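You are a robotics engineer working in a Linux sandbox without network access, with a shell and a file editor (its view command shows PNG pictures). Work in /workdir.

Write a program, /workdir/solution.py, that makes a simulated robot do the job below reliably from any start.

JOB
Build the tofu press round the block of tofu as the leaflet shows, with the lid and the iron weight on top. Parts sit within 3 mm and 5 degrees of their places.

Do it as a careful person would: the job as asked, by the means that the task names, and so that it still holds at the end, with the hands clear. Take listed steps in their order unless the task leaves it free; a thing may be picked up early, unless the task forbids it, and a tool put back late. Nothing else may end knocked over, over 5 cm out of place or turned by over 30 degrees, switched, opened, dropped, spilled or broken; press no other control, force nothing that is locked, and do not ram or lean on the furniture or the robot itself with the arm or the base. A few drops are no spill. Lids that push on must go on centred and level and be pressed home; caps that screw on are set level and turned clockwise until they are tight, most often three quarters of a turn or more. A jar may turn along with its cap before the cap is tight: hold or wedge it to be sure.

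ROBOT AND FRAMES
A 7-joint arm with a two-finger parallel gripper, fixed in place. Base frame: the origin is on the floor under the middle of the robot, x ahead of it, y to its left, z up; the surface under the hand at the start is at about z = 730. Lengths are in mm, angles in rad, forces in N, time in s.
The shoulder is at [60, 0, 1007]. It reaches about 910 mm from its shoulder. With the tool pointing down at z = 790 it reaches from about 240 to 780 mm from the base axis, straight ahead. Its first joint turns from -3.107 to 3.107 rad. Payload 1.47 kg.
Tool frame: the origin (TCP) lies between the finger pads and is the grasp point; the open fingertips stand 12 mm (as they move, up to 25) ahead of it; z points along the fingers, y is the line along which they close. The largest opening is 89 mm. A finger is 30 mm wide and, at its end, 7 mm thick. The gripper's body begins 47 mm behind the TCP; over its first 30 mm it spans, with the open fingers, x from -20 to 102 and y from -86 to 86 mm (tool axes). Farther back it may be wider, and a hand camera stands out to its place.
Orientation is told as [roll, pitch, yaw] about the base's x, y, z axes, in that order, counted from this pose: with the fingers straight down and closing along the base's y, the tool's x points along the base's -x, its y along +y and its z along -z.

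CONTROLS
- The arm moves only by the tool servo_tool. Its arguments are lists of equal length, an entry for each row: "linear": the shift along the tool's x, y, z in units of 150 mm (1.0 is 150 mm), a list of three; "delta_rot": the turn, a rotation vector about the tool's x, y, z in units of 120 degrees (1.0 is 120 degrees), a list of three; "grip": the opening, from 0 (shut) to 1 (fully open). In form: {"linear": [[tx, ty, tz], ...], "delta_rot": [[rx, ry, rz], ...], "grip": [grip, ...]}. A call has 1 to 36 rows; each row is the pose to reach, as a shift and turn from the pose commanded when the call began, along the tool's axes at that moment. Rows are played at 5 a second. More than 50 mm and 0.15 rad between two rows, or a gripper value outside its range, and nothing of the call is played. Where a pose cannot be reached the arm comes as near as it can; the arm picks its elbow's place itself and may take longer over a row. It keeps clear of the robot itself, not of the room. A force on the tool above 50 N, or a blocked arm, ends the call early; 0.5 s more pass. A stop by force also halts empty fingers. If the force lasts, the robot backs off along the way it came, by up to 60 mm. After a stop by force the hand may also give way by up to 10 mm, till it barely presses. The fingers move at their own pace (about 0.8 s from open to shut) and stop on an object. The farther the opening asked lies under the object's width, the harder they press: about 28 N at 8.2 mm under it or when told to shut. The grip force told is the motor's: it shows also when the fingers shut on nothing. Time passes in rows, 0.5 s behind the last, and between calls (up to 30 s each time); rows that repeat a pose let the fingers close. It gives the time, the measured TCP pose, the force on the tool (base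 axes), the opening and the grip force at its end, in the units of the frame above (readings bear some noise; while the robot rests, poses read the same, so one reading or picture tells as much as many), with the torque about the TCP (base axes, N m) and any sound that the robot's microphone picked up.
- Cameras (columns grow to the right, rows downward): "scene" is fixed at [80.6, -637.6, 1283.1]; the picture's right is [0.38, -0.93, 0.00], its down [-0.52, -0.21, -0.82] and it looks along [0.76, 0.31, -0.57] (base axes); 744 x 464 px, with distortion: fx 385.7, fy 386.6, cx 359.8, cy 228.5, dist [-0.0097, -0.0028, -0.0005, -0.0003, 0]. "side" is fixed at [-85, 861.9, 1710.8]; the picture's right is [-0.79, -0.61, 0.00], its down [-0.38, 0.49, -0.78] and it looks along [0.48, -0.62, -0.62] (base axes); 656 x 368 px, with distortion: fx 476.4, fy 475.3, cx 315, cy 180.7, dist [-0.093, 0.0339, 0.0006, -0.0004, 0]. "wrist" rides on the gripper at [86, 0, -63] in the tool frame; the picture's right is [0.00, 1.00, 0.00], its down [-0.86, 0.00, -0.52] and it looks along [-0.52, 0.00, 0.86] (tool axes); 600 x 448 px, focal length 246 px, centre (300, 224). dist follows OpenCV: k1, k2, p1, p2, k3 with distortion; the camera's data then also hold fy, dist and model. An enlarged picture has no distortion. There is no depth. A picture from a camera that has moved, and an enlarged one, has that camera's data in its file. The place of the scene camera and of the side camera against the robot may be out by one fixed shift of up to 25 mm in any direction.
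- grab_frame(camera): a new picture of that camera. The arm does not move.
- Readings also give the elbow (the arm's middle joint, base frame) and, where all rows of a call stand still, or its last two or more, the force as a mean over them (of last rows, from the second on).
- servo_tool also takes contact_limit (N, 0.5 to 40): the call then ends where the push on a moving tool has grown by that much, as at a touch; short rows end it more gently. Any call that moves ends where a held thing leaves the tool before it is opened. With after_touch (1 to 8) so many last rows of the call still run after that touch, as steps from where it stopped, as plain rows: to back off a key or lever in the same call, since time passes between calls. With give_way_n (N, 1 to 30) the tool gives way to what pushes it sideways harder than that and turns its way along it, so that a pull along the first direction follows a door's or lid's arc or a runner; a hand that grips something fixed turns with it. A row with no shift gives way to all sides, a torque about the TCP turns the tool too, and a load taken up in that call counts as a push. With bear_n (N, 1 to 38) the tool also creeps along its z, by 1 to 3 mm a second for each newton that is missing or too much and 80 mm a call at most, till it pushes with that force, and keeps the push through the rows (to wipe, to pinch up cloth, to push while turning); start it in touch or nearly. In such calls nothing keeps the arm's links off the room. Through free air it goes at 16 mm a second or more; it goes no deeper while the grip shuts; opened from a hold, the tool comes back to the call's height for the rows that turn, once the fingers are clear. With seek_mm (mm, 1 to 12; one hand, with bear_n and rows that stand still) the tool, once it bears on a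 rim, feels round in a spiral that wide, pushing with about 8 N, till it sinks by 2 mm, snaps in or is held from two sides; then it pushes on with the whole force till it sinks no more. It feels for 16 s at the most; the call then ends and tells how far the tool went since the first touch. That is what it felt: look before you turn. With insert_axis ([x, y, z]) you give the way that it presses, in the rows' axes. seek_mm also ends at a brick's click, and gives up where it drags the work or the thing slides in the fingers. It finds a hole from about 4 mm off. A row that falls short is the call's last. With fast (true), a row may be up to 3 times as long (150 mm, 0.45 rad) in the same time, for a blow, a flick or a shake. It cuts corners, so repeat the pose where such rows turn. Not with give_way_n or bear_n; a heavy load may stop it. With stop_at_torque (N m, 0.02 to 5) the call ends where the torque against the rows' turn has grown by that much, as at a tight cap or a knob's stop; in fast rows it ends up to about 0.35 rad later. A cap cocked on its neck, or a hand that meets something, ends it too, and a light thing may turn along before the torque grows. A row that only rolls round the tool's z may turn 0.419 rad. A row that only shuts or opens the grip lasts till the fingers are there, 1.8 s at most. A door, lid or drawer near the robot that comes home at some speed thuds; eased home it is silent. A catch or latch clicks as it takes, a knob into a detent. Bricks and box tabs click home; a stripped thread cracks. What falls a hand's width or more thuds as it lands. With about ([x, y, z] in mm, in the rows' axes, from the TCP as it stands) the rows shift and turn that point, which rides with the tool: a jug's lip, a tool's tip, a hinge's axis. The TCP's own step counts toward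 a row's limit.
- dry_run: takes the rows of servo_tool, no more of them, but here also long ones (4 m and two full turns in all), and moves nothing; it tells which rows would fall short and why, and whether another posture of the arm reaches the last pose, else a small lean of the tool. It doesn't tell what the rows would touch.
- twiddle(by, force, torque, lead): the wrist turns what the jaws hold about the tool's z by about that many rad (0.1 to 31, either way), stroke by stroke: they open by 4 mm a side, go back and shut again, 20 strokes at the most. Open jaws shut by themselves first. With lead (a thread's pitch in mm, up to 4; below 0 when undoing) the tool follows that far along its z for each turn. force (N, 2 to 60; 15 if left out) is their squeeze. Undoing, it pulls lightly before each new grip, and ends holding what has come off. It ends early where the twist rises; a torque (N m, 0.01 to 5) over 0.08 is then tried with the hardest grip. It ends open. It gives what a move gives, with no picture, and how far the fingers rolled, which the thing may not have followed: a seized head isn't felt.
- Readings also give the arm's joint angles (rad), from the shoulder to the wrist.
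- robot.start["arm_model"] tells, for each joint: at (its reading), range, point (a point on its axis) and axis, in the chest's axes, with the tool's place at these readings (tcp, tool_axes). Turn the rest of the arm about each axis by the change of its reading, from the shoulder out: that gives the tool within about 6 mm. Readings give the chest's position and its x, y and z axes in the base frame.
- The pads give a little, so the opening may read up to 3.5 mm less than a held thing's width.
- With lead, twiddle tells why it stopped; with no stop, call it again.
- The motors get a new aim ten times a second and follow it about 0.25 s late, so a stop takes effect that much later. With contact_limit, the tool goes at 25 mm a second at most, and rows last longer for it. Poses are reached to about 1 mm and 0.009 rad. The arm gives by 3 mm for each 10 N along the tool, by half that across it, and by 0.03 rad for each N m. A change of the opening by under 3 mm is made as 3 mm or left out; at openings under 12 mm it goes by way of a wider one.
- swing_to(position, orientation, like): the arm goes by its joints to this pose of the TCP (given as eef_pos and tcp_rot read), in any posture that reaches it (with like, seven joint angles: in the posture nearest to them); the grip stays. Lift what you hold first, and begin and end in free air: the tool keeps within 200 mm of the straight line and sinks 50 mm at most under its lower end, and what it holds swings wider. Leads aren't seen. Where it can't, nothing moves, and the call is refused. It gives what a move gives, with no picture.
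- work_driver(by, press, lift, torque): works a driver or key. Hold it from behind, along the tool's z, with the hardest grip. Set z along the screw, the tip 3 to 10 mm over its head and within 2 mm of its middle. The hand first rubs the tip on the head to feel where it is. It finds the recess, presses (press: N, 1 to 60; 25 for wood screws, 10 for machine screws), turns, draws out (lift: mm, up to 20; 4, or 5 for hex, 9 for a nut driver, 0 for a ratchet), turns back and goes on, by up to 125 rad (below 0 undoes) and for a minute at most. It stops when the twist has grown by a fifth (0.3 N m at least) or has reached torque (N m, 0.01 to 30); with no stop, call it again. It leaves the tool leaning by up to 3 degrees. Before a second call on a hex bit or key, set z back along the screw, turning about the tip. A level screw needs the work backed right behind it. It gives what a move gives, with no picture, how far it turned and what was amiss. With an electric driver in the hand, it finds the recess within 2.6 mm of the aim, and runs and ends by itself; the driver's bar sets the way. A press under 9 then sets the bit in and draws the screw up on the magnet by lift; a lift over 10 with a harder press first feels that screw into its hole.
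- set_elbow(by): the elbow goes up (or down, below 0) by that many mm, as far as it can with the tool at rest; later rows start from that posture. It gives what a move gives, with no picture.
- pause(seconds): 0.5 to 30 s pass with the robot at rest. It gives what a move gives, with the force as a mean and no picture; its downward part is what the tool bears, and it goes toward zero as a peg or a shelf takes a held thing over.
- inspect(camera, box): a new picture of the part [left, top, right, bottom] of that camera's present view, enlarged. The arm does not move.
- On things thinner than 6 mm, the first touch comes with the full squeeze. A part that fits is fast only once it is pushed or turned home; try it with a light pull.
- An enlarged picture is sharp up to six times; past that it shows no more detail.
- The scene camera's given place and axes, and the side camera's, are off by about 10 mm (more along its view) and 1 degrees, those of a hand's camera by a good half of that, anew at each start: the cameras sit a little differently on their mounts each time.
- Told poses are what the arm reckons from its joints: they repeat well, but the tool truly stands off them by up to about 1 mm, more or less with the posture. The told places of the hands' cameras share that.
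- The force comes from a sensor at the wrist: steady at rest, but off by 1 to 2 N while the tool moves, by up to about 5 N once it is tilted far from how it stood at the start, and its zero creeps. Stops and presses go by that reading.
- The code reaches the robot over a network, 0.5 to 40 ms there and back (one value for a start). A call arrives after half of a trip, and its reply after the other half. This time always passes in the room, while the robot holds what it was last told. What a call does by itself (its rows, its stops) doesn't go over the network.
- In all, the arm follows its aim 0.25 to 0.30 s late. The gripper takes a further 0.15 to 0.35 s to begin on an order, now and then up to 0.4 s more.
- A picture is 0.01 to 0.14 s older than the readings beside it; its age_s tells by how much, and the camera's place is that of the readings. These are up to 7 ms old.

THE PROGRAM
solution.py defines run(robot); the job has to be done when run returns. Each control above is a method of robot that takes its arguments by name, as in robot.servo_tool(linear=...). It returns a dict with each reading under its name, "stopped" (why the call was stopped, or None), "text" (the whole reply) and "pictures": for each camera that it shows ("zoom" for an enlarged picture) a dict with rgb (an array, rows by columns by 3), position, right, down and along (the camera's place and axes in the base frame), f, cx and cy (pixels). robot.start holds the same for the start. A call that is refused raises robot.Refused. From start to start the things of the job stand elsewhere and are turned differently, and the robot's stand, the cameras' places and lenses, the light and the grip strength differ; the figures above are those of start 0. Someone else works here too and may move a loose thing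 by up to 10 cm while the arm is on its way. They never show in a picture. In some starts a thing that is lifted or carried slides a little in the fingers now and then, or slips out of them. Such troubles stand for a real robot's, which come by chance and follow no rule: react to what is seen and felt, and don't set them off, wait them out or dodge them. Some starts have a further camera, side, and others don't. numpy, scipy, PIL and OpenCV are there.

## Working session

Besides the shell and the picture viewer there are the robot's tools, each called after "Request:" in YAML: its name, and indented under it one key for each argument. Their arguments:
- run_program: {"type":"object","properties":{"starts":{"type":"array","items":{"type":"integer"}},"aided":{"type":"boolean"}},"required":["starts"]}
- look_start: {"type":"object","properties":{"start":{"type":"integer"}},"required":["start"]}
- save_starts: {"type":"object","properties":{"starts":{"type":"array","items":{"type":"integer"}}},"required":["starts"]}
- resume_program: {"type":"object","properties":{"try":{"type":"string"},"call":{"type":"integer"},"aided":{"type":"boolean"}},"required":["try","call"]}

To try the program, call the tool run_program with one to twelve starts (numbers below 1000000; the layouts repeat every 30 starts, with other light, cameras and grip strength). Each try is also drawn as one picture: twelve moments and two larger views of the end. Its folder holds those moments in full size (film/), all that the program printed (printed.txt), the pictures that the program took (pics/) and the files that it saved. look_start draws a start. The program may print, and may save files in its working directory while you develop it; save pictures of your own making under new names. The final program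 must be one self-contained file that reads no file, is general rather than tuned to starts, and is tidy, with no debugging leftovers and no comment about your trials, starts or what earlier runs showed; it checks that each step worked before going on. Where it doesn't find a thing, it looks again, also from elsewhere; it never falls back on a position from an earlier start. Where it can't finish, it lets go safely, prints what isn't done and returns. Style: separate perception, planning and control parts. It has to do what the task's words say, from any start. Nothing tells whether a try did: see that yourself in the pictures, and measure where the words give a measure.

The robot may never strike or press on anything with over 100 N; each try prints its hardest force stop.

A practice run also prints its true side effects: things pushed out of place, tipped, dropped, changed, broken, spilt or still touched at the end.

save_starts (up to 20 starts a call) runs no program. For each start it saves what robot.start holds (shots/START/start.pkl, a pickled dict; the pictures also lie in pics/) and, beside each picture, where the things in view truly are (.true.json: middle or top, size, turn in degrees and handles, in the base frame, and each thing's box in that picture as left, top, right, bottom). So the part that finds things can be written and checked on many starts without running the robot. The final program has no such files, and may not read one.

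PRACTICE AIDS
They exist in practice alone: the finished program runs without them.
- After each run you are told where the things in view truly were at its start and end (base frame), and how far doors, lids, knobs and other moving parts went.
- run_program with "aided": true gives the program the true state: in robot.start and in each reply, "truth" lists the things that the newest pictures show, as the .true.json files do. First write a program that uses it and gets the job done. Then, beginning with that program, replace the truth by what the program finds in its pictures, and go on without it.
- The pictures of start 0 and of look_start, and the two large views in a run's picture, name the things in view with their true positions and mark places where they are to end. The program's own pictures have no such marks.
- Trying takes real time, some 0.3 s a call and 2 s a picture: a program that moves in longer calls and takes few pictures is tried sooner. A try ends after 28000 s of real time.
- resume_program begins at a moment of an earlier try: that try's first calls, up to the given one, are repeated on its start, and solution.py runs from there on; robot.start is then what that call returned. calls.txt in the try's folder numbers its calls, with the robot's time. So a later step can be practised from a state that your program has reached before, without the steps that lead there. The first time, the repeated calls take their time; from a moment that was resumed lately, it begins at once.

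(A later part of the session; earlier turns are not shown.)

```bash
cd /workdir && cat parts/40_find.py parts/45_scene.py
```

```text
# =============================================================================
# Perception: searching the table for a part
# =============================================================================

WORK_AREA = ((220.0, 1000.0), (-620.0, 660.0))


class TableMap:
    """Edge directions of several views, laid onto level planes over the table."""

    CELL, LAYER = 2.5, 8.0
    DIRECTIONS = 24

    def __init__(self, views, mount, area=WORK_AREA):
        self.views, self.mount = views, mount
        self.xs, self.ys = (np.arange(low, high, self.CELL) for low, high in area)
        self.planes = {}

    def grid(self, z):
        return np.stack(np.meshgrid(self.xs, self.ys, [z], indexing="ij"), -1)[:, :, 0]

    def plane(self, z):
        """For each direction, how clearly the views show an edge that is brighter that way."""
        if z not in self.planes:
            grid = self.grid(z)
            total = np.zeros((self.DIRECTIONS,) + grid.shape[:2], np.float32)
            count = np.full(grid.shape[:2], 0.5, np.float32)
            for view in self.views:
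                self.add_view(view, grid, total, count)
            self.planes[z] = (255 * total / count).astype(np.uint8)
        return self.planes[z]

    def add_view(self, view, grid, total, count):
        pixels, depth = view.project(self.mount, grid)
        eye = (view.tool @ self.mount)[:3, 3]
        steep = unit(eye - grid)[..., 2]
        valid = view.inside(pixels, 3) & (depth > 40) & (steep > 0.45)
        coarse = grid[::4, ::4]
        covered = hidden(coarse.reshape(-1, 3), eye, finger_boxes(view.tool, view.opening, 3.0))
        valid &= ~np.kron(covered.reshape(coarse.shape[:2]), np.ones((4, 4), bool))[:len(self.xs), :len(self.ys)]
        if not valid.any():
            return
        sigma = 0.8 if np.median(depth[valid]) / view.f > 0.4 * self.CELL else 2.0
        image = np.log(view.colours(pixels, sigma) + 15)
        dx, dy = (cv2.Sobel(image, cv2.CV_32F, j, 1 - j, scale=0.25) for j in (0, 1))
        power = np.sum(dx ** 2 + dy ** 2, axis=2)
        weight = (valid * steep ** 2).astype(np.float32)
        strength = power / (power + 0.15 ** 2)
        angle = np.arctan2(dy @ np.float32([1, 0.3, 0]), dx @ np.float32([1, 0.3, 0]))
        bins = np.round(angle * self.DIRECTIONS / (2 * np.pi)).astype(int) % self.DIRECTIONS
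        layers = np.zeros_like(total)
        np.put_along_axis(layers, bins[None], (strength * valid)[None], 0)
        layers = np.maximum(layers, 0.8 * np.maximum(np.roll(layers, 1, 0), np.roll(layers, -1, 0)))
        for layer, sums in zip(layers, total):
            sums += cv2.GaussianBlur(cv2.dilate(layer, np.ones((2, 2))), (0, 0), 0.8) * weight
        count += weight

    def bare_spots(self, table, grey, count=6):
        """The roomiest places within easy reach, where the green table top shows no edges, as (room, point)."""
        grid = self.grid(table)[::4, ::4]
        redness = np.array([point_colours(grid.reshape(-1, 3), view, self.mount)[:, 1] for view in self.views])
        green = (redness < grey[1] - 0.08).sum(0) > 0.5 * np.isfinite(redness).sum(0)
        green = ndimage.median_filter(green.reshape(grid.shape[:2]), 3)
        edges = ndimage.maximum_filter(self.plane(table).max(0), 4)[::4, ::4] > 70
        room = ndimage.distance_transform_edt(np.pad(green & ~edges, 1))[1:-1, 1:-1]
        room *= 4 * self.CELL * (np.abs(np.hypot(grid[..., 0], grid[..., 1]) - 510) < 110)
        spots = []
        for _ in range(count):
            best = np.unravel_index(np.argmax(room), room.shape)
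            spots.append((room[best], grid[best]))
            room = room * (np.linalg.norm(grid - grid[best], axis=2) > 110)
        return spots

    def candidates(self, shape, rest, sweep, count):
        """The best few poses of a shape that lies like `rest`, turned by up to `sweep`.

        The edges of its upper faces are matched, each on the plane nearest to it.
        """
        point = carry(rest, shape.samples[:, :3])
        tangent, first, second, bright = (shape.samples[:, i:i + 3] @ rest[:3, :3].T for i in range(3, 15, 3))
        radius, tone = shape.samples[:, 15], shape.samples[:, 18]
        outward = unit(np.cross(Z, tangent))
        outward *= np.sign(dots(outward, first + second))[:, None]
        point = point + (outward + Z) * radius[:, None] * 0.8
        polar = bright.any(1) | (tone != 0)
        bright = np.where(bright.any(1)[:, None], bright, -outward * np.where(tone < 0, -1, 1)[:, None])
        z = TABLE_Z + 2 + np.round((point[:, 2] - TABLE_Z - 2) / self.LAYER) * self.LAYER
        usable = (np.maximum(first[:, 2], second[:, 2]) > 0.5) & (np.abs(tangent[:, 2]) < 0.6)
        usable &= np.hypot(bright[:, 0], bright[:, 1]) > 0.5
        usable[usable] = ~hidden(point[usable], rest[:3, 3] + 1000 * Z, shape.boxes(rest, -1.3))
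        cells = np.round(np.c_[point[:, :2] / 8, bright[:, :2]])[usable]
        chosen = np.flatnonzero(usable)[np.unique(cells, axis=0, return_index=True)[1]]

        extent = np.hypot(point[chosen, 0], point[chosen, 1]).max()
        pad = int(extent / self.CELL) + 2
        planes = {h: np.pad(self.plane(h), ((0, 0), (pad, pad), (pad, pad))) for h in set(z[chosen])}
        best = np.zeros((len(self.xs), len(self.ys)), np.uint32)
        best_yaw = np.zeros(best.shape)
        for yaw in np.linspace(0, sweep, max(1, int(sweep * extent / 5)), endpoint=False):
            spin = rotation(Z * yaw)
            steps = np.round(point[chosen] @ spin.T / self.CELL).astype(int) + pad
            facing = (np.arctan2(bright[chosen, 1], bright[chosen, 0]) + yaw) * self.DIRECTIONS / (2 * np.pi)
            score = np.zeros_like(best)
            for (i, j, _), k, n in zip(steps, np.round(facing).astype(int), chosen):
                for flip in (0,) if polar[n] else (0, self.DIRECTIONS // 2):
                    score += planes[z[n]][(k + flip) % self.DIRECTIONS, i:i + len(self.xs), j:j + len(self.ys)]
            best_yaw[score > best] = yaw
            best = np.maximum(best, score)
        peaks = np.argwhere((best == ndimage.maximum_filter(best, 13)) & (best > 0))
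        peaks = sorted(map(tuple, peaks), key=lambda p: best[p], reverse=True)[:count]
        return [level(self.xs[i], self.ys[j], 0, best_yaw[i, j]) @ rest for i, j in peaks]


def point_colours(points, view, mount, blockers=()):
    """Log brightness, redness and blueness at some points; NaN where they do not show."""
    pixels, depth = view.project(mount, points)
    boxes = finger_boxes(view.tool, view.opening, 3.0) + list(blockers)
    free = view.inside(pixels) & (depth > 20) & ~hidden(points, (view.tool @ mount)[:3, 3], boxes)
    red, green, blue = np.log(view.colours(pixels[None], 0.8)[0] + 4).T
    return np.where(free[:, None], np.c_[green, red - green, blue - green], np.nan)


def surface_colour(points, views, mount, blockers=()):
    """The median colour at some points, or None if none of them shows."""
    seen = np.vstack([point_colours(points, view, mount, blockers) for view in views])
    seen = seen[~np.isnan(seen[:, 0])]
    return np.median(seen, axis=0) if len(seen) else None
# =============================================================================
# Perception: what is where
# =============================================================================

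ON_TABLE = (12, 12, 1.0, FIXED, FIXED, 0.15)
STANDING = (12, 12, 2.5, 0.003, 0.003, 0.15)
LOOSE = (12, 12, 10, 0.15, 0.15, 0.15)
UNCALIBRATED = (12, 12, 12, 0.03, 0.03, 0.15)
BUILT_IN = (3, 3, 1.2, 0.003, 0.003, 0.03)
SEATED = (3, 3, 2, 0.02, 0.03, 0.05)
WIDE_REACHES = (10, 6, 3, 1.5, 1.5)
NEAR_REACHES = (5, 3, 1.5, 1.5)
SLIDES = [(sink, swing) for swing in (0, -7, 7) for sink in (0, 4, 9, 14)]

# The ways a part may lie, the usual one first: (roll in degrees, height over the table).
BOARD_RESTS = ((0, 8), (0, 0), (90, 0), (110, 0), (70, 0), (90, 20), (50, 10), (28, 10), (75, 26), (0, 24), (90, 80))
RESTS = {
    TOFU: ((0, 4), (0, 26), (90, 4)),
    LONG: BOARD_RESTS,
    SHORT: BOARD_RESTS,
    LID: ((0, 0), (0, 16), (0, 74), (0, 96), (110, 0)),
    RING: ((0, 0), (0, 12), (0, 26), (0, 90), (90, 0)),
}


class Part:
    """A part of the press: where it is, and the places on the slab that it may take."""

    def __init__(self, shape, places):
        self.shape, self.places = shape, places
        self.name = shape.name
        self.pose = None
        self.place = None

    def corners(self):
        return self.shape.corners(self.pose)


def looks_right(shape, colour):
    """Whether a colour, taken against the slab's grey, can be that of the part."""
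    bright, red, blue = colour
    if shape is RING:
        return bright < -0.5
    if shape is TOFU:
        return bright > 0.45 and red < 0.14 or bright > -0.6 and red > -0.04 and 0.06 < red - blue < 0.42
    if shape is LID:
        return bright > -0.9 and red > 0.0 and red - blue > 0.12
    return bright > -0.9 and red > -0.08


def face_points(shape, pose):
    """Points spread over the part's upper face."""
    up = np.argmax(np.abs(pose[2, :3]))
    spread = [np.linspace(-0.33, 0.33, 4) if k != up else [0.5 * np.sign(pose[2, up])] for k in range(3)]
    return carry(pose, np.array(list(itertools.product(*spread))) * shape.size - Z * shape.size[2] / 2)


def middle_of(shape, pose):
    return carry(pose, -Z * shape.size[2] / 2)


def levelled(pose, z=None):
    return level(pose[0, 3], pose[1, 3], pose[2, 3] if z is None else z, yaw_of(pose))


def facing(pose, like):
    """The pose of a symmetric thing, or that pose turned end for end, whichever is nearer to another."""
    return pose @ turn(Z, np.pi * (pose[:3, 0] @ like[:3, 0] < 0))


def is_home(shape, pose, goal):
    """Whether a part is in its place, with some margin left for what the pictures cannot tell."""
    miss = middle_of(shape, pose) - middle_of(shape, goal)
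    angle = tilt_of(pose) if shape is RING else gap(facing(pose, goal), goal)[1]
    return np.hypot(*miss[:2]) < 2.2 and -4.5 < miss[2] < 2.5 and angle < deg(2.2 if shape in BOARDS else 3.5)


def area_round(pose, reach):
    return [(centre - reach, centre + reach) for centre in pose[:2, 3]]


class Scene:
    def __init__(self):
        self.mount = NOMINAL_MOUNT
        self.table = TABLE_Z
        self.slab = self.rack = self.leaflet = self.grey = None
        self.spots = []
        wall, lid = LONG.size[2] - GROOVE_DEPTH, TOFU_HEIGHT + LID_THICKNESS
        self.tofu = Part(TOFU, [shift(z=TOFU_HEIGHT)])
        grooves = [shift(0, s * GROOVE_Y, wall) for s in (-1, 1)]
        slots = [level(s * SLOT_X, 0, wall, deg(90)) for s in (-1, 1)]
        self.boards = [Part(LONG, grooves), Part(LONG, grooves), Part(SHORT, slots), Part(SHORT, slots)]
        self.lid = Part(LID, [shift(z=lid)])
        self.ring = Part(RING, [shift(z=lid + RING_HEIGHT)])
        self.parts = [self.tofu, *self.boards, self.lid, self.ring]
        self.racked = [(board, place) for board, (_, place) in zip(self.boards, RACK_PLACES)]
        self.press_lost = False

    def placed(self):
        return [part for part in self.parts if part.place is not None]

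    def loose(self):
        return [part for part in self.parts if part.place is None]

    def free_places(self, part):
        taken = [other.place for other in self.placed()]
        return [place for place in part.places if not any(place is t for t in taken)]

    def set_slab(self, pose):
        """The parts that are built in move with the slab."""
        for part in self.placed():
            part.pose = pose @ inverse(self.slab) @ part.pose
        self.slab = pose

    def boxes(self, without=(), grow=0.0):
        """Everything known that stands on the table."""
        things = [(SLAB, self.slab), (RACK, self.rack)] + [(p.shape, p.pose) for p in self.parts if p not in without]
        boxes = [b for shape, pose in things if pose is not None and shape not in without
                 for b in shape.boxes(pose, grow)]
        if self.leaflet is not None:
            sheet = self.leaflet @ rigid(np.c_[X, np.cross(LEAFLET_UP, X), LEAFLET_UP])
            boxes.append((sheet @ shift(0, 20, 150), np.array([210, 22, 150]) + grow))
        return boxes

    def press(self):
        """The slab with the parts that are built in, as one shape."""
        members = [(part.shape, inverse(self.slab) @ part.pose) for part in self.placed()]
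        return joined("press", SLAB.size, [(SLAB, np.eye(4)), *members])

    # ---- following things from picture to picture

    def track(self, part, views, guess=None, reaches=WIDE_REACHES):
        """Fits a part near where it was last seen. A rigid part is taken as upright if that fits as well."""
        guess = part.pose if guess is None else guess
        blockers = self.boxes([part], 1.5)
        fit = fit_shape(part.shape, guess, views, self.mount, LOOSE, blockers, reaches)
        if part.shape is not TOFU and min(tilt_of(guess), tilt_of(fit.pose)) < deg(4):
            start = levelled(guess if tilt_of(guess) < deg(4) else fit.pose)
            upright = fit_shape(part.shape, start, views, self.mount, STANDING, blockers, reaches)
            if upright.score > fit.score - 0.04:
                return upright
        return fit

    def track_held(self, part, view, grip):
        """Fits a part between the pads, where it can only slide and swing. Tofu is as narrow as the grip."""
        shape = make_tofu(view.opening) if part.shape is TOFU else part.shape
        pose = view.tool @ inverse(grip.squared(inverse(part.pose) @ view.tool))
        across = view.tool[:3, 1]
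        up = max(pose[:3, :3].T, key=lambda axis: abs(axis[2]) - abs(axis @ across))
        up = up * np.sign(up[2])
        pads = rigid(np.c_[np.cross(across, up), across, up], carry(view.tool, Z * (fingertip(view.opening) - 10)))
        held = inverse(pads) @ pose
        model = joined(shape.name, shape.size, [(shape, held)])
        freedom = (5, 1.2, 4, grip.play, 0.08, 0.1 if shape is LID else grip.play + 0.008)
        best = None
        for sink, swing in SLIDES:
            guess = pads @ turn(Y, deg(swing)) @ shift(z=-sink)
            fit = fit_shape(model, guess, [view], self.mount, freedom, self.boxes([part], 1.0), (6, 3, 1.5, 1.5))
            if fit.seen > 15 and (best is None or fit.score > best.score + 0.02):
                best = fit
            if best and best.score > 0.72 and gap(pads, best.pose)[0] < 2.5:
                break
        if best:
            best.pose = best.pose @ held
        return best

    def track_press(self, views):
        anchor = levelled(self.slab, self.table + SLAB_HEIGHT)
        return fit_shape(self.press(), self.slab, views, self.mount, BUILT_IN,
                         self.boxes([SLAB, *self.placed()], 2.0), NEAR_REACHES, anchor=anchor)

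    # ---- calibrating

    def sight_slab(self, view, area):
        """Where the slab seems to be in one view, before the camera is calibrated."""
        fits = self.search(TableMap([view], self.mount, area), SLAB, shift(z=SLAB_HEIGHT), np.pi, UNCALIBRATED, count=2)
        return next((fit for fit in fits if fit.seen > 100 and fit.score > 0.36), None)

    def spot_slab(self, views):
        fits = [fit for fit in (self.sight_slab(view, WORK_AREA) for view in views) if fit]
        if fits:
            self.slab = levelled(max(fits, key=lambda fit: fit.score * min(fit.seen, 250)).pose, TABLE_Z + SLAB_HEIGHT)
        return bool(fits)

    def calibrate(self, close_views, wide_views):
        """Finds how the hand camera sits on its mount, and the table's height, from views of the slab."""
        sightings = [(view, self.sight_slab(view, area_round(self.slab, 160))) for view in close_views]
        sightings = [(view, facing(fit.pose, self.slab)) for view, fit in sightings if fit and fit.score > 0.55]
        if len(sightings) < 4:
            return False
        views, poses = zip(*sightings)
        mount, slab, error = hand_eye(views, poses, self.slab)
        fit = fit_shape(SLAB, slab, [*views, *wide_views], mount, (20, 20, 0.2, FIXED, FIXED, 0.1), (),
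                        (3, 2, 1.5, 1.5), (3, 3, 3, 0.006, 0.006, 0.006))
        if error > 1.0 or fit.score < 0.3:
            return False
        self.slab, self.mount, self.table = fit.pose, fit.mount, fit.pose[2, 3] - SLAB_HEIGHT
        middle = np.array([(x, y, 0) for x in range(-45, 46, 15) for y in (-18, -8, 8, 18)])
        self.grey = surface_colour(carry(self.slab, middle), views, self.mount)
        return True

    # ---- searching

    def search(self, table_map, shape, rest, sweep, freedom=ON_TABLE, without=(), count=3):
        """Fits of the likeliest places of a shape, the best first."""
        blockers = self.boxes([shape, *without], 1.5)
        fits = [fit_shape(shape, guess, table_map.views, self.mount, freedom, blockers, (8, 4, 2, 1.5))
                for guess in table_map.candidates(shape, raised(rest, self.table), sweep, count)]
        return sorted((fit for fit in fits if fit.seen > 15), key=lambda fit: -fit.score)

    def find_press(self, table_map):
        """Finds the slab again, with what is built on it."""
        fits = self.search(table_map, self.press(), shift(z=SLAB_HEIGHT), 2 * np.pi, without=[SLAB, *self.placed()])
        if not fits or fits[0].score < 0.45:
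            return False
        self.set_slab(facing(fits[0].pose, self.slab))
        return True

    def find_leaflet(self, table_map):
        fits = self.search(table_map, LEAFLET, np.eye(4), 2 * np.pi)
        if fits and fits[0].score > 0.35:
            self.leaflet = fits[0].pose

    def find_rack(self, table_map):
        """Finds the rack, with the boards that last stood in it."""
        members = [(RACK, np.eye(4))] + [(board.shape, place) for board, place in self.racked]
        fits = self.search(table_map, joined(RACK.name, RACK.size, members), shift(z=RACK.size[2]), 2 * np.pi,
                           without=[RACK, *self.boards])
        if fits and fits[0].score > 0.42:
            self.rack = fits[0].pose
            for board, place in self.racked:
                if board.pose is None:
                    board.pose = self.rack @ place

    def is_plausible(self, part, pose, views):
        """Whether the part can lie there: over the table, not inside another thing, and in its own colour."""
        shape = part.shape
        points = np.vstack([face_points(shape, pose), middle_of(shape, pose)])
        if depth_inside(points, self.boxes([part, RACK])) > 2.5 or shape.corners(pose)[:, 2].min() < self.table - 6:
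            return False
        colour = surface_colour(points[:-1], views, self.mount, self.boxes([part]))
        return colour is not None and looks_right(shape, colour - self.grey)

    def find_part(self, part, table_map):
        """Tries the ways that the part may lie and takes the best fit; a good upright one ends the search."""
        shape, views, best = part.shape, table_map.views, None
        least = 0.52 if shape in BOARDS else 0.42
        for roll, height in RESTS[shape]:
            sweep = 2 * np.pi if roll else np.pi * (shape is not RING)
            freedom = LOOSE if roll or height > 8 or shape is TOFU else STANDING
            for fit in self.search(table_map, shape, shape.lying(deg(roll), height), sweep, freedom, [part], 6):
                if fit.score > (best.score + 0.02 if best else least) and self.is_plausible(part, fit.pose, views):
                    best = fit
            if best and best.score > least + 0.1 and tilt_of(best.pose) < deg(10):
                break
        if best is None:
            return False
        flips = (0, np.pi) if shape in BOARDS else (0,)
        guesses = [best.pose @ about(-Z * shape.size[2] / 2, turn(X, flip)) for flip in flips]
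        part.pose = max((self.track(part, views, guess, NEAR_REACHES) for guess in guesses), key=lambda f: f.score).pose
        return True

    def find_missing(self, table_map):
        """Searches for everything whose place is not known. Returns the names of what it needs and did not find."""
        if self.press_lost:
            self.press_lost = not self.find_press(table_map)
        if self.leaflet is None:
            self.find_leaflet(table_map)
        if self.rack is None:
            self.find_rack(table_map)
        for part in self.loose():
            if part.pose is None:
                self.find_part(part, table_map)
        return ["slab"] * self.press_lost + [part.name for part in self.parts if part.pose is None]

    def forget_moved(self, views, centre, held=None):
        """Follows what has been pushed a little near a place, and forgets where the things that have gone were."""
        def near(pose):
            return np.hypot(*(pose - centre)[:2, 3]) < 260

        if near(self.slab):
            fit = self.track_press(views)
            self.press_lost = fit.score < 0.45
            if not self.press_lost:
                self.set_slab(fit.pose)
        if self.rack is not None and near(self.rack):
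            places = [(b, inverse(self.rack) @ b.pose) for b in self.boards if b.place is None and b is not held]
            self.racked = [(b, place) for b, place in places if tilt_of(place) < 0.1 and np.abs(place[:3, 3]).max() < 85]
            fit = fit_shape(RACK, self.rack, views, self.mount, ON_TABLE, self.boxes([RACK], 1.5), WIDE_REACHES)
            self.rack = fit.pose if fit.score > 0.4 else None
        for part in self.loose():
            if part is not held and near(part.pose):
                fit = self.track(part, views)
                if fit.seen > 15:
                    part.pose = fit.pose if fit.score > 0.5 and self.is_plausible(part, fit.pose, views) else None

    def astray(self, parts, views):
        """Those of some built-in parts that the views do not show in their places."""
        fit = self.track_press(views)
        if fit.score >= 0.5:
            self.set_slab(fit.pose)
        fits = [fit_shape(part.shape, part.pose, views, self.mount, SEATED, self.boxes([part], 1.0), NEAR_REACHES)
                for part in parts]
        return [part for part, fit in zip(parts, fits) if fit.score < 0.45 or not is_home(part.shape, fit.pose, part.pose)]
```

```bash
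cd /workdir && cat parts/50_kin.py parts/55_grips.py parts/60_plan.py
```

```text
# =============================================================================
# Planning: reach, paths and view points
# =============================================================================

MAX_WRIST_TURN = 2.7


class Kinematics:
    """What the arm can reach with its elbow up, from the arm model of the start."""

    def __init__(self, start):
        model = start["arm_model"]
        points, axes = np.array(model["point"]), np.array(model["axis"])
        self.shoulder = points[1] + start["chest position"]
        self.upper = np.linalg.norm(points[3] - points[1])
        self.fore = np.linalg.norm(points[5] - points[3])
        to_tcp = np.array(model["tcp"]) - points[5]
        self.hand = to_tcp @ axes[6]
        self.offset = np.linalg.norm(to_tcp - self.hand * axes[6])

    def wrist(self, tool):
        """The wrist's centre from the shoulder, and the outward direction across the tool."""
        flange = tool[:3, 3] - self.hand * tool[:3, 2] - self.shoulder
        outward = unit(flange - (flange @ tool[:3, 2]) * tool[:3, 2])
        return flange - self.offset * outward, outward

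    def spare_reach(self, tool):
        stretch = np.linalg.norm(self.wrist(tool)[0])
        return min(self.upper + self.fore - stretch, stretch - 200.0)

    def wrist_turn(self, tool):
        """The last joint's angle: 0 with the hand camera on the far side."""
        outward = self.wrist(tool)[1]
        return np.arctan2(np.cross(outward, tool[:3, 0]) @ tool[:3, 2], outward @ tool[:3, 0])

    def reaches(self, tool, margin=4.0):
        return self.spare_reach(tool) >= margin and abs(self.wrist_turn(tool)) <= MAX_WRIST_TURN

    def posture(self, tool):
        """Rough joint angles of the plain, elbow-up posture."""
        centre = self.wrist(tool)[0]
        return [float(np.arctan2(centre[1], centre[0])), 0.0, 0.0, 1.8, 0.0, 1.4, float(self.wrist_turn(tool))]

    def path(self, start, end, step=30.0, held=np.eye(4)):
        """Poses from start to end, turning the way round that the last joint allows.

        The frame `held`, fixed to the tool, goes straight and only turns about
        the vertical, apart from the difference between its two tilts.
        """
        a, b = start @ held, end @ held
        relative = Rotation.from_matrix(b[:3, :3] @ a[:3, :3].T)
        quaternion = relative.as_quat()
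        yaw = wrap(2 * np.arctan2(quaternion[2], quaternion[3]))
        lean = rotvec(rotation(-Z * yaw) @ relative.as_matrix())
        azimuth = wrap(np.arctan2(end[1, 3], end[0, 3]) - np.arctan2(start[1, 3], start[0, 3]))
        wanted = azimuth - (self.wrist_turn(end) - self.wrist_turn(start))
        if abs(wanted - yaw) > np.pi + 0.5:
            yaw += 2 * np.pi * np.sign(wanted - yaw)
        angle = np.hypot(yaw, np.linalg.norm(lean))
        travel = np.linalg.norm(b[:3, 3] - a[:3, 3]) + angle * np.linalg.norm(held[:3, 3])
        count = int(max(travel / step, angle / 0.11)) + 3
        shares = np.cumsum(np.minimum(np.minimum(np.arange(count), np.arange(count)[::-1]) + 1.0, 2.0))
        back = inverse(held)
        return [rigid(rotation(Z * yaw * s) @ rotation(lean * s) @ a[:3, :3], a[:3, 3] + s * (b - a)[:3, 3]) @ back
                for s in shares / shares[-1]]


def tool_pose(place, yaw, pitch=0.0):
    """Fingers down, turned by yaw; a positive pitch swings the camera's view toward straight down."""
    return rigid(rotation(Z * yaw) @ TOOL_DOWN @ rotation(Y * pitch), place)


def view_pose(point, yaw, pitch, distance, off_axis=0.25):
    """The tool pose that shows a point in the part of the picture that the fingers leave free."""
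    pose = tool_pose(NONE, yaw, pitch)
    seen = carry(NOMINAL_MOUNT, distance * np.array([0, -np.sin(off_axis), np.cos(off_axis)]))
    pose[:3, 3] = point - pose[:3, :3] @ seen
    return pose

# =============================================================================
# Planning: the ways to hold each part
# =============================================================================

TWO_WAYS, ALL_ROUND = deg([0, 180]), deg(np.arange(0, 360, 15))
PAD = np.array([(x, 0, z) for x in np.linspace(-15, 15, 31) for z in np.linspace(-36, 0, 37)])
FLAT_DEPTH = 7.3


class Handling:
    """How a kind of part is gripped from above and put in.

    width: across the grip. opening: on the way in. top, depth: the fingers reach
    that deep under that height. offsets, spins: the grips to choose from.
    hovers: the heights over its place at which it is lined up. push: the force that seats it.
    """

    def __init__(self, width, opening, top, depth, offsets, spins, hovers, push):
        self.width, self.opening, self.top, self.depth = width, opening, top, depth
        self.offsets, self.spins, self.hovers, self.push = offsets, spins, hovers, push


HANDLING = {
    TOFU: Handling(56, FULL_OPENING, 0, 38, (0, -8, 8), TWO_WAYS, (45, 12), 2.0),
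    LONG: Handling(9, 36, 0, 18, (0, -15, 15, -30, 30), TWO_WAYS, (70, 14), 10.0),
    SHORT: Handling(9, 36, 0, 18, (0,), TWO_WAYS, (80, 41), 10.0),
    LID: Handling(18, 50, PEG_HEIGHT, 38, (0,), ALL_ROUND, (60, 30), 2.0),
    RING: Handling(56, FULL_OPENING, 0, 23, (0,), ALL_ROUND, (68,), 3.0),
}


class Grip:
    """A way to hold a part.

    pose: the tool in the part's frame. width: between the pads. opening, parting: on
    the way in and out. settle: how the part moves as the fingers shut on it.
    shallow: only the fingertips hold it.
    """

    def __init__(self, shape, pose, width, opening, parting, cost, settle=np.eye(4), shallow=False):
        self.shape, self.pose, self.cost, self.settle, self.shallow = shape, pose, cost, settle, shallow
        self.width, self.opening, self.parting = width, opening, parting
        self.play = 0.03 if shallow else 0.02 if shape is TOFU else 0.005

    def tool(self, part):
        return part.pose @ self.settle @ self.pose

    def squared(self, pose):
        """The nearest tool pose in the part's frame at which both pads lie flat on it."""
        across = unit(pose[:3, 1] * (1, 1, 0)) if self.shape in (LID, RING) else self.pose[:3, 1]
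        slip = self.pose[:3, 3] @ self.pose[:3, 1] - pose[:3, 3] @ across
        return rigid(rotation(np.cross(pose[:3, 1], across)) @ pose[:3, :3], pose[:3, 3] + slip * across)


def pinch(width, depth, backward, pitch):
    """The tool over a face at z = 0 that its fingers pass by `depth`, and the x of the pad's points below the face."""
    pose = tool_pose(NONE, np.pi * backward, deg(pitch))
    pad = carry(pose, PAD + Z * fingertip(width))
    drop = -depth - pad[:, 2].min()
    return raised(pose, drop), pad[pad[:, 2] + drop < 0, 0]


def pitch_cost(pitch):
    return 0.4 * abs(pitch) - 0.3 * min(pitch, 0)


def top_grips(shape):
    """Grips from above, with which a part can go into its place. The fingers may tip a board toward them."""
    handling = HANDLING[shape]
    leans = (0, -3, 3, -5, 5, -7, 7, -10, 10) if shape in BOARDS else (0,)
    for pitch in range(-10, 56, 5):
        pose, bite = pinch(handling.width, handling.depth + 2 * abs(np.sin(deg(pitch))), False, pitch)
        for offset, spin, lean in itertools.product(handling.offsets, handling.spins, leans):
            tipped = about((0, -np.sign(lean) * THICKNESS / 2, -shape.size[2]), turn(X, deg(lean)))
            yield Grip(shape, level(offset, 0, handling.top, spin) @ shift(-bite.mean()) @ pose, handling.width,
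                       handling.opening, handling.width + 12,
                       pitch_cost(pitch) + 0.25 * abs(offset) + 2.0 * abs(lean), tipped)


def flat_grips(board):
    """Grips on a board that lies on a face: across its height, or across the tab between a slot and its end.

    A board held by a tab can be turned upright.
    """
    length, _, height = board.size
    tab = length / 2 - board.slot_x - SLOT_WIDTH / 2
    outward = Z if board.slots_up else -Z
    for side, backward, pitch in itertools.product((-1, 1), (False, True), range(-25, 61, 5)):
        normal = Y * side
        face = rigid(np.c_[np.cross(Z, normal), Z, normal], normal * THICKNESS / 2 - Z * height / 2)
        pose, bite = pinch(height, FLAT_DEPTH, backward, pitch)
        for offset in (0, -20, 20):
            yield Grip(board, face @ shift(offset - bite.mean()) @ pose, height, FULL_OPENING, FULL_OPENING,
                       pitch_cost(pitch) + 0.25 * abs(offset), shallow=True)
        pose, bite = pinch(tab, FLAT_DEPTH, backward, pitch)
        for end in (-1, 1):
            place = normal * THICKNESS / 2 + X * end * (length - tab) / 2 - Z * SLOT_DEPTH
            face = rigid(np.c_[outward, np.cross(normal, outward), normal], place)
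            start = max(2.5, 14 - np.ptp(bite) / 2) if board.slots_up else 2.5
            yield Grip(board, face @ shift(start - bite.min()) @ pose, tab, tab + 2.8, tab + 2.8,
                       15 + 0.1 * abs(pitch) - 0.3 * min(pitch, 0), shallow=True)


def dragging_grips(tofu):
    """Grips that reach farther than one that lifts: near the tofu's end, leaning over it, or at a slant.

    Fingers that shut at a slant turn the tofu.
    """
    breadth, depth = tofu.size[1], 40.0
    for pitch, roll in itertools.product(range(0, 61, 10), (0, -15, 15, -21, 21, -26, 26)):
        cos, sin = np.cos(deg(roll)), abs(np.sin(deg(roll)))
        width = breadth * cos + depth * sin
        pose, bite = pinch(width, (depth * cos - breadth * sin) / 2, False, pitch)
        pose = shift(-bite.mean(), 0, -depth / 2) @ turn(X, deg(roll)) @ pose
        for offset, slant, spin in itertools.product((0, 20, 35), (0, -12, 12, -24, 24), TWO_WAYS):
            end = turn(Z, spin) @ shift(offset)
            cost = 0.2 * pitch + 0.5 * abs(roll) + 0.1 * offset + 0.6 * abs(slant)
            yield Grip(tofu, end @ pose, width, FULL_OPENING, FULL_OPENING, cost, about(end[:3, 3], turn(Z, deg(slant))))
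# =============================================================================
# Planning: clearance, routes and the choice of a grip
# =============================================================================

INSERT, REST, DRAG = "insert", "rest", "drag"


def box_points(low, high, spacing):
    """Points on the faces of a box."""
    axes = [np.linspace(a, b, int(np.ceil((b - a) / spacing)) + 1) for a, b in zip(low, high)]
    grid = np.stack(np.meshgrid(*axes), -1).reshape(-1, 3)
    return grid[np.any(np.isclose(grid, low) | np.isclose(grid, high), axis=1)]


def solid_points(boxes, spacing):
    return np.vstack([carry(pose, box_points(-half, half, spacing)) for pose, half in boxes])


HAND_BODY = np.vstack([box_points((-20, -86, -77), (20, 86, -47), 18), box_points((20, -45, -90), (105, 45, -47), 18),
                       box_points((-55, -60, -170), (60, 60, -77), 25), box_points((-50, -50, -300), (50, 50, -170), 35)])


@functools.lru_cache(maxsize=64)
def hand_points(opening):
    return np.vstack([solid_points(finger_boxes(np.eye(4), opening), 8), HAND_BODY])


def clearance(points, boxes, table):
    """The least distance of the points from the boxes and the table; below zero where they collide."""
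    least = points[:, 2].min() - table
    low, high = points.min(0), points.max(0)
    for pose, half in boxes:
        if np.linalg.norm(np.clip(pose[:3, 3], low, high) - pose[:3, 3]) - np.linalg.norm(half) < least:
            least = min(least, box_distances(points, pose, half).min())
    return least


def cheapest(options, further_cost, bound=np.inf):
    """The (cost, choice) pair that is cheapest once its further cost, which takes time to work out, is added."""
    best = bound, None
    for cost, choice in sorted(options, key=lambda option: option[0]):
        if cost >= best[0]:
            break
        cost += further_cost(choice)
        if cost < best[0]:
            best = cost, choice
    return best


class Planner:
    def __init__(self, scene, kinematics):
        self.scene, self.kinematics = scene, kinematics

    def room(self, points, poses, without=()):
        cloud = np.vstack([carry(pose, points) for pose in poses])
        return clearance(cloud, self.scene.boxes(without), self.scene.table)

    # ---- routes

    def pulled_in(self, tool, margin=8.0):
        """The pose, moved toward the robot as far as its reach calls for."""
        inward = unit((self.kinematics.shoulder - tool[:3, 3]) * (1, 1, 0))
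        for distance in range(0, 300, 2):
            pose = shift(*inward * distance) @ tool
            if self.kinematics.spare_reach(pose) >= margin:
                return pose
        return tool

    def rise(self, tool, height, step=12.0):
        """A path straight up, which bends toward the robot only where its reach ends."""
        heights = np.linspace(0, height, int(height / step) + 2)[1:]
        return [self.pulled_in(raised(tool, h), 2.5) for h in heights]

    def route(self, start, end, opening, part=None, step=30.0):
        """A path for the hand, and the part that it holds, that is within reach and keeps clear; or None."""
        points, held = hand_points(opening), np.eye(4)
        if part is not None:
            held = inverse(start) @ part.pose
            points = np.vstack([points, solid_points(part.shape.boxes(held), 15)])
        needed = min(15.0, *(self.room(points, [pose], [part]) - 2 for pose in (start, end)))
        reach = min(3.0, *(self.kinematics.spare_reach(pose) - 0.5 for pose in (start, end)))
        best = 12.0, None
        for rise, radius in ((None, None), (0, None), (0, 620), (40, 620), (40, 520), (100, 520), (180, 450)):
            stops = [start, end]
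            if rise is not None:
                top = max(start[2, 3], end[2, 3]) + rise
                middle = [self.pulled_in(self.at_radius(raised(p, top - p[2, 3]), radius)) for p in stops]
                stops = [start, *middle, end]
            path = [pose for a, b in zip(stops, stops[1:]) if gap(a, b)[0] > 1 or b is end
                    for pose in self.kinematics.path(a, b, step, held)]
            short = max(0, reach - min(map(self.kinematics.spare_reach, path)))
            short += 100 * max(0, max(abs(self.kinematics.wrist_turn(p)) for p in path[1:]) - 2.95)
            short += max(0, needed - min(self.room(points, path[i:i + 3], [part]) for i in range(0, len(path), 3)))
            if short < best[0]:
                best = short, path
            if short == 0:
                break
        return best[1]

    @staticmethod
    def at_radius(tool, radius):
        distance = np.hypot(*tool[:2, 3])
        if radius is None or distance <= radius:
            return tool
        return shift(*tool[:2, 3] * (radius / distance - 1)) @ tool

    # ---- what a pose costs

    def reach_cost(self, tools):
        """The cost of a set of tool poses to the arm; infinite if one is out of its reach."""
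        spare = min(map(self.kinematics.spare_reach, tools))
        wrist = max(abs(self.kinematics.wrist_turn(tool)) for tool in tools)
        if spare < 3 or wrist > MAX_WRIST_TURN or max(tool[2, 2] for tool in tools) > -np.cos(deg(63)):
            return np.inf
        return 0.6 * max(0, 18 - spare) + 4 * max(0, 7 - spare) + 8 * max(0, wrist - 2.0) + 0.5 * wrist

    def room_cost(self, tools, opening, part):
        """The cost of how near the hand comes to anything but the part; infinite if it collides."""
        room = self.room(hand_points(opening), tools, [part])
        return np.inf if room < 1.0 else 0.8 * max(0, 15 - room) + 3 * max(0, 4 - room)

    def pick_cost(self, part, grip):
        tool = grip.tool(part)
        if depth_inside(carry(tool, hand_points(grip.opening)), part.shape.boxes(part.pose)) > -1.0:
            return np.inf
        return self.room_cost([tool, raised(tool, 18), backed(tool, 25), backed(tool, 55)], grip.opening, part)

    # ---- where a held part can go: each gives the least cost, and the choice or None

    def goal(self, place, spin):
        return self.scene.slab @ place @ turn(Z, spin)

    def best_place(self, part, grip, grasp):
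        """A free place in the press, and which way round the part goes in."""
        def tools(choice):
            tool = self.goal(*choice) @ grasp
            return [tool, raised(tool, HANDLING[part.shape].hovers[0] + 10), backed(tool, 30)]

        spins = ALL_ROUND if part.shape is RING else TWO_WAYS
        options = [(self.reach_cost(tools(choice)) + 8 - 0.01 * np.hypot(*self.goal(*choice)[:2, 3]), choice)
                   for choice in itertools.product(self.scene.free_places(part), spins)]
        return cheapest(options, lambda choice: self.room_cost(tools(choice), grip.parting, part))

    def best_rest(self, part, grip, grasp):
        """A pose on a bare spot of the table: upright, or else flat with the board's top toward the robot."""
        shape, options = part.shape, []
        radius = np.hypot(*shape.size[::2]) / 2
        for roll in (0, 90, -90) if shape in BOARDS else (0,):
            lying = shape.lying(deg(roll), self.scene.table)
            if (lying @ grasp)[2, 2] > -np.cos(deg(63)):
                continue
            for (room, spot), yaw in itertools.product(self.scene.spots, ALL_ROUND[::2]):
                rest = level(*spot[:2], 0, yaw) @ lying
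                tool = rest @ grasp
                cost = self.reach_cost([tool, raised(tool, 90)]) + max(0, radius + 30 - room)
                cost += 2 * abs(self.kinematics.wrist_turn(tool))
                if roll:
                    cost += 80 + 20 * (1 + rest[:2, 2] @ unit(spot[:2]))
                if room > radius - 10:
                    options.append((cost, rest))

        def further_cost(rest):
            room = clearance(solid_points(shape.boxes(rest), 15), self.scene.boxes([part]), -np.inf)
            return np.inf if room < 15 else max(0, 50 - room) + self.room_cost([rest @ grasp], grip.parting, part)

        return cheapest(options, further_cost)

    def best_drag(self, part, grip, grasp):
        """A path on which the tofu slides nearer and turns its end to the robot."""
        start = part.pose @ grip.settle
        inward = unit((self.kinematics.shoulder - start[:3, 3]) * (1, 1, 0))
        outline, options = solid_points(part.shape.boxes(np.eye(4)), 15), []
        for distance, heading, yaw in itertools.product((30, 70, 120), deg([0, -35, 35]), deg([0, -20, 20, -40, 40])):
            end = shift(*rotation(Z * heading) @ inward * distance) @ start @ turn(Z, yaw)
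            cost = 0.3 * (130 - distance * np.cos(heading)) + 25 * abs(end[:3, 1] @ inward)
            options.append((cost, self.kinematics.path(start @ grasp, end @ grasp, 8, inverse(grasp))))

        def further_cost(path):
            cloud = np.vstack([carry(tool @ inverse(grasp), outline) for tool in path[::3]])
            if clearance(cloud, self.scene.boxes([part]), -np.inf) < 5:
                return np.inf
            return self.reach_cost(path[2:]) + self.room_cost(path[::3], grip.parting, part)

        return cheapest(options, further_cost)

    # ---- the choice of a grip

    def plan(self, part):
        """The cost, grip and purpose of the best next move of a part; the grip is None if there is none."""
        shape = part.shape
        ways = [(0, INSERT, top_grips, self.best_place), (50, REST, top_grips, self.best_rest)]
        if shape in BOARDS:
            ways.append((60, REST, flat_grips, self.best_rest))
        if shape is TOFU:
            ways.append((90, DRAG, dragging_grips, self.best_drag))
        best = np.inf, None, None
        for detour, purpose, grips, onward in ways:
            def further_cost(grip):
                cost = self.pick_cost(part, grip)
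                return cost + onward(part, grip, grip.pose)[0] if cost < np.inf else cost

            if detour < best[0]:
                options = [(detour + grip.cost + self.reach_cost([grip.tool(part), raised(grip.tool(part), 15)]), grip)
                           for grip in grips(shape)]
                cost, grip = cheapest(options, further_cost, best[0])
                if grip is not None:
                    best = cost, grip, purpose
        return best
```

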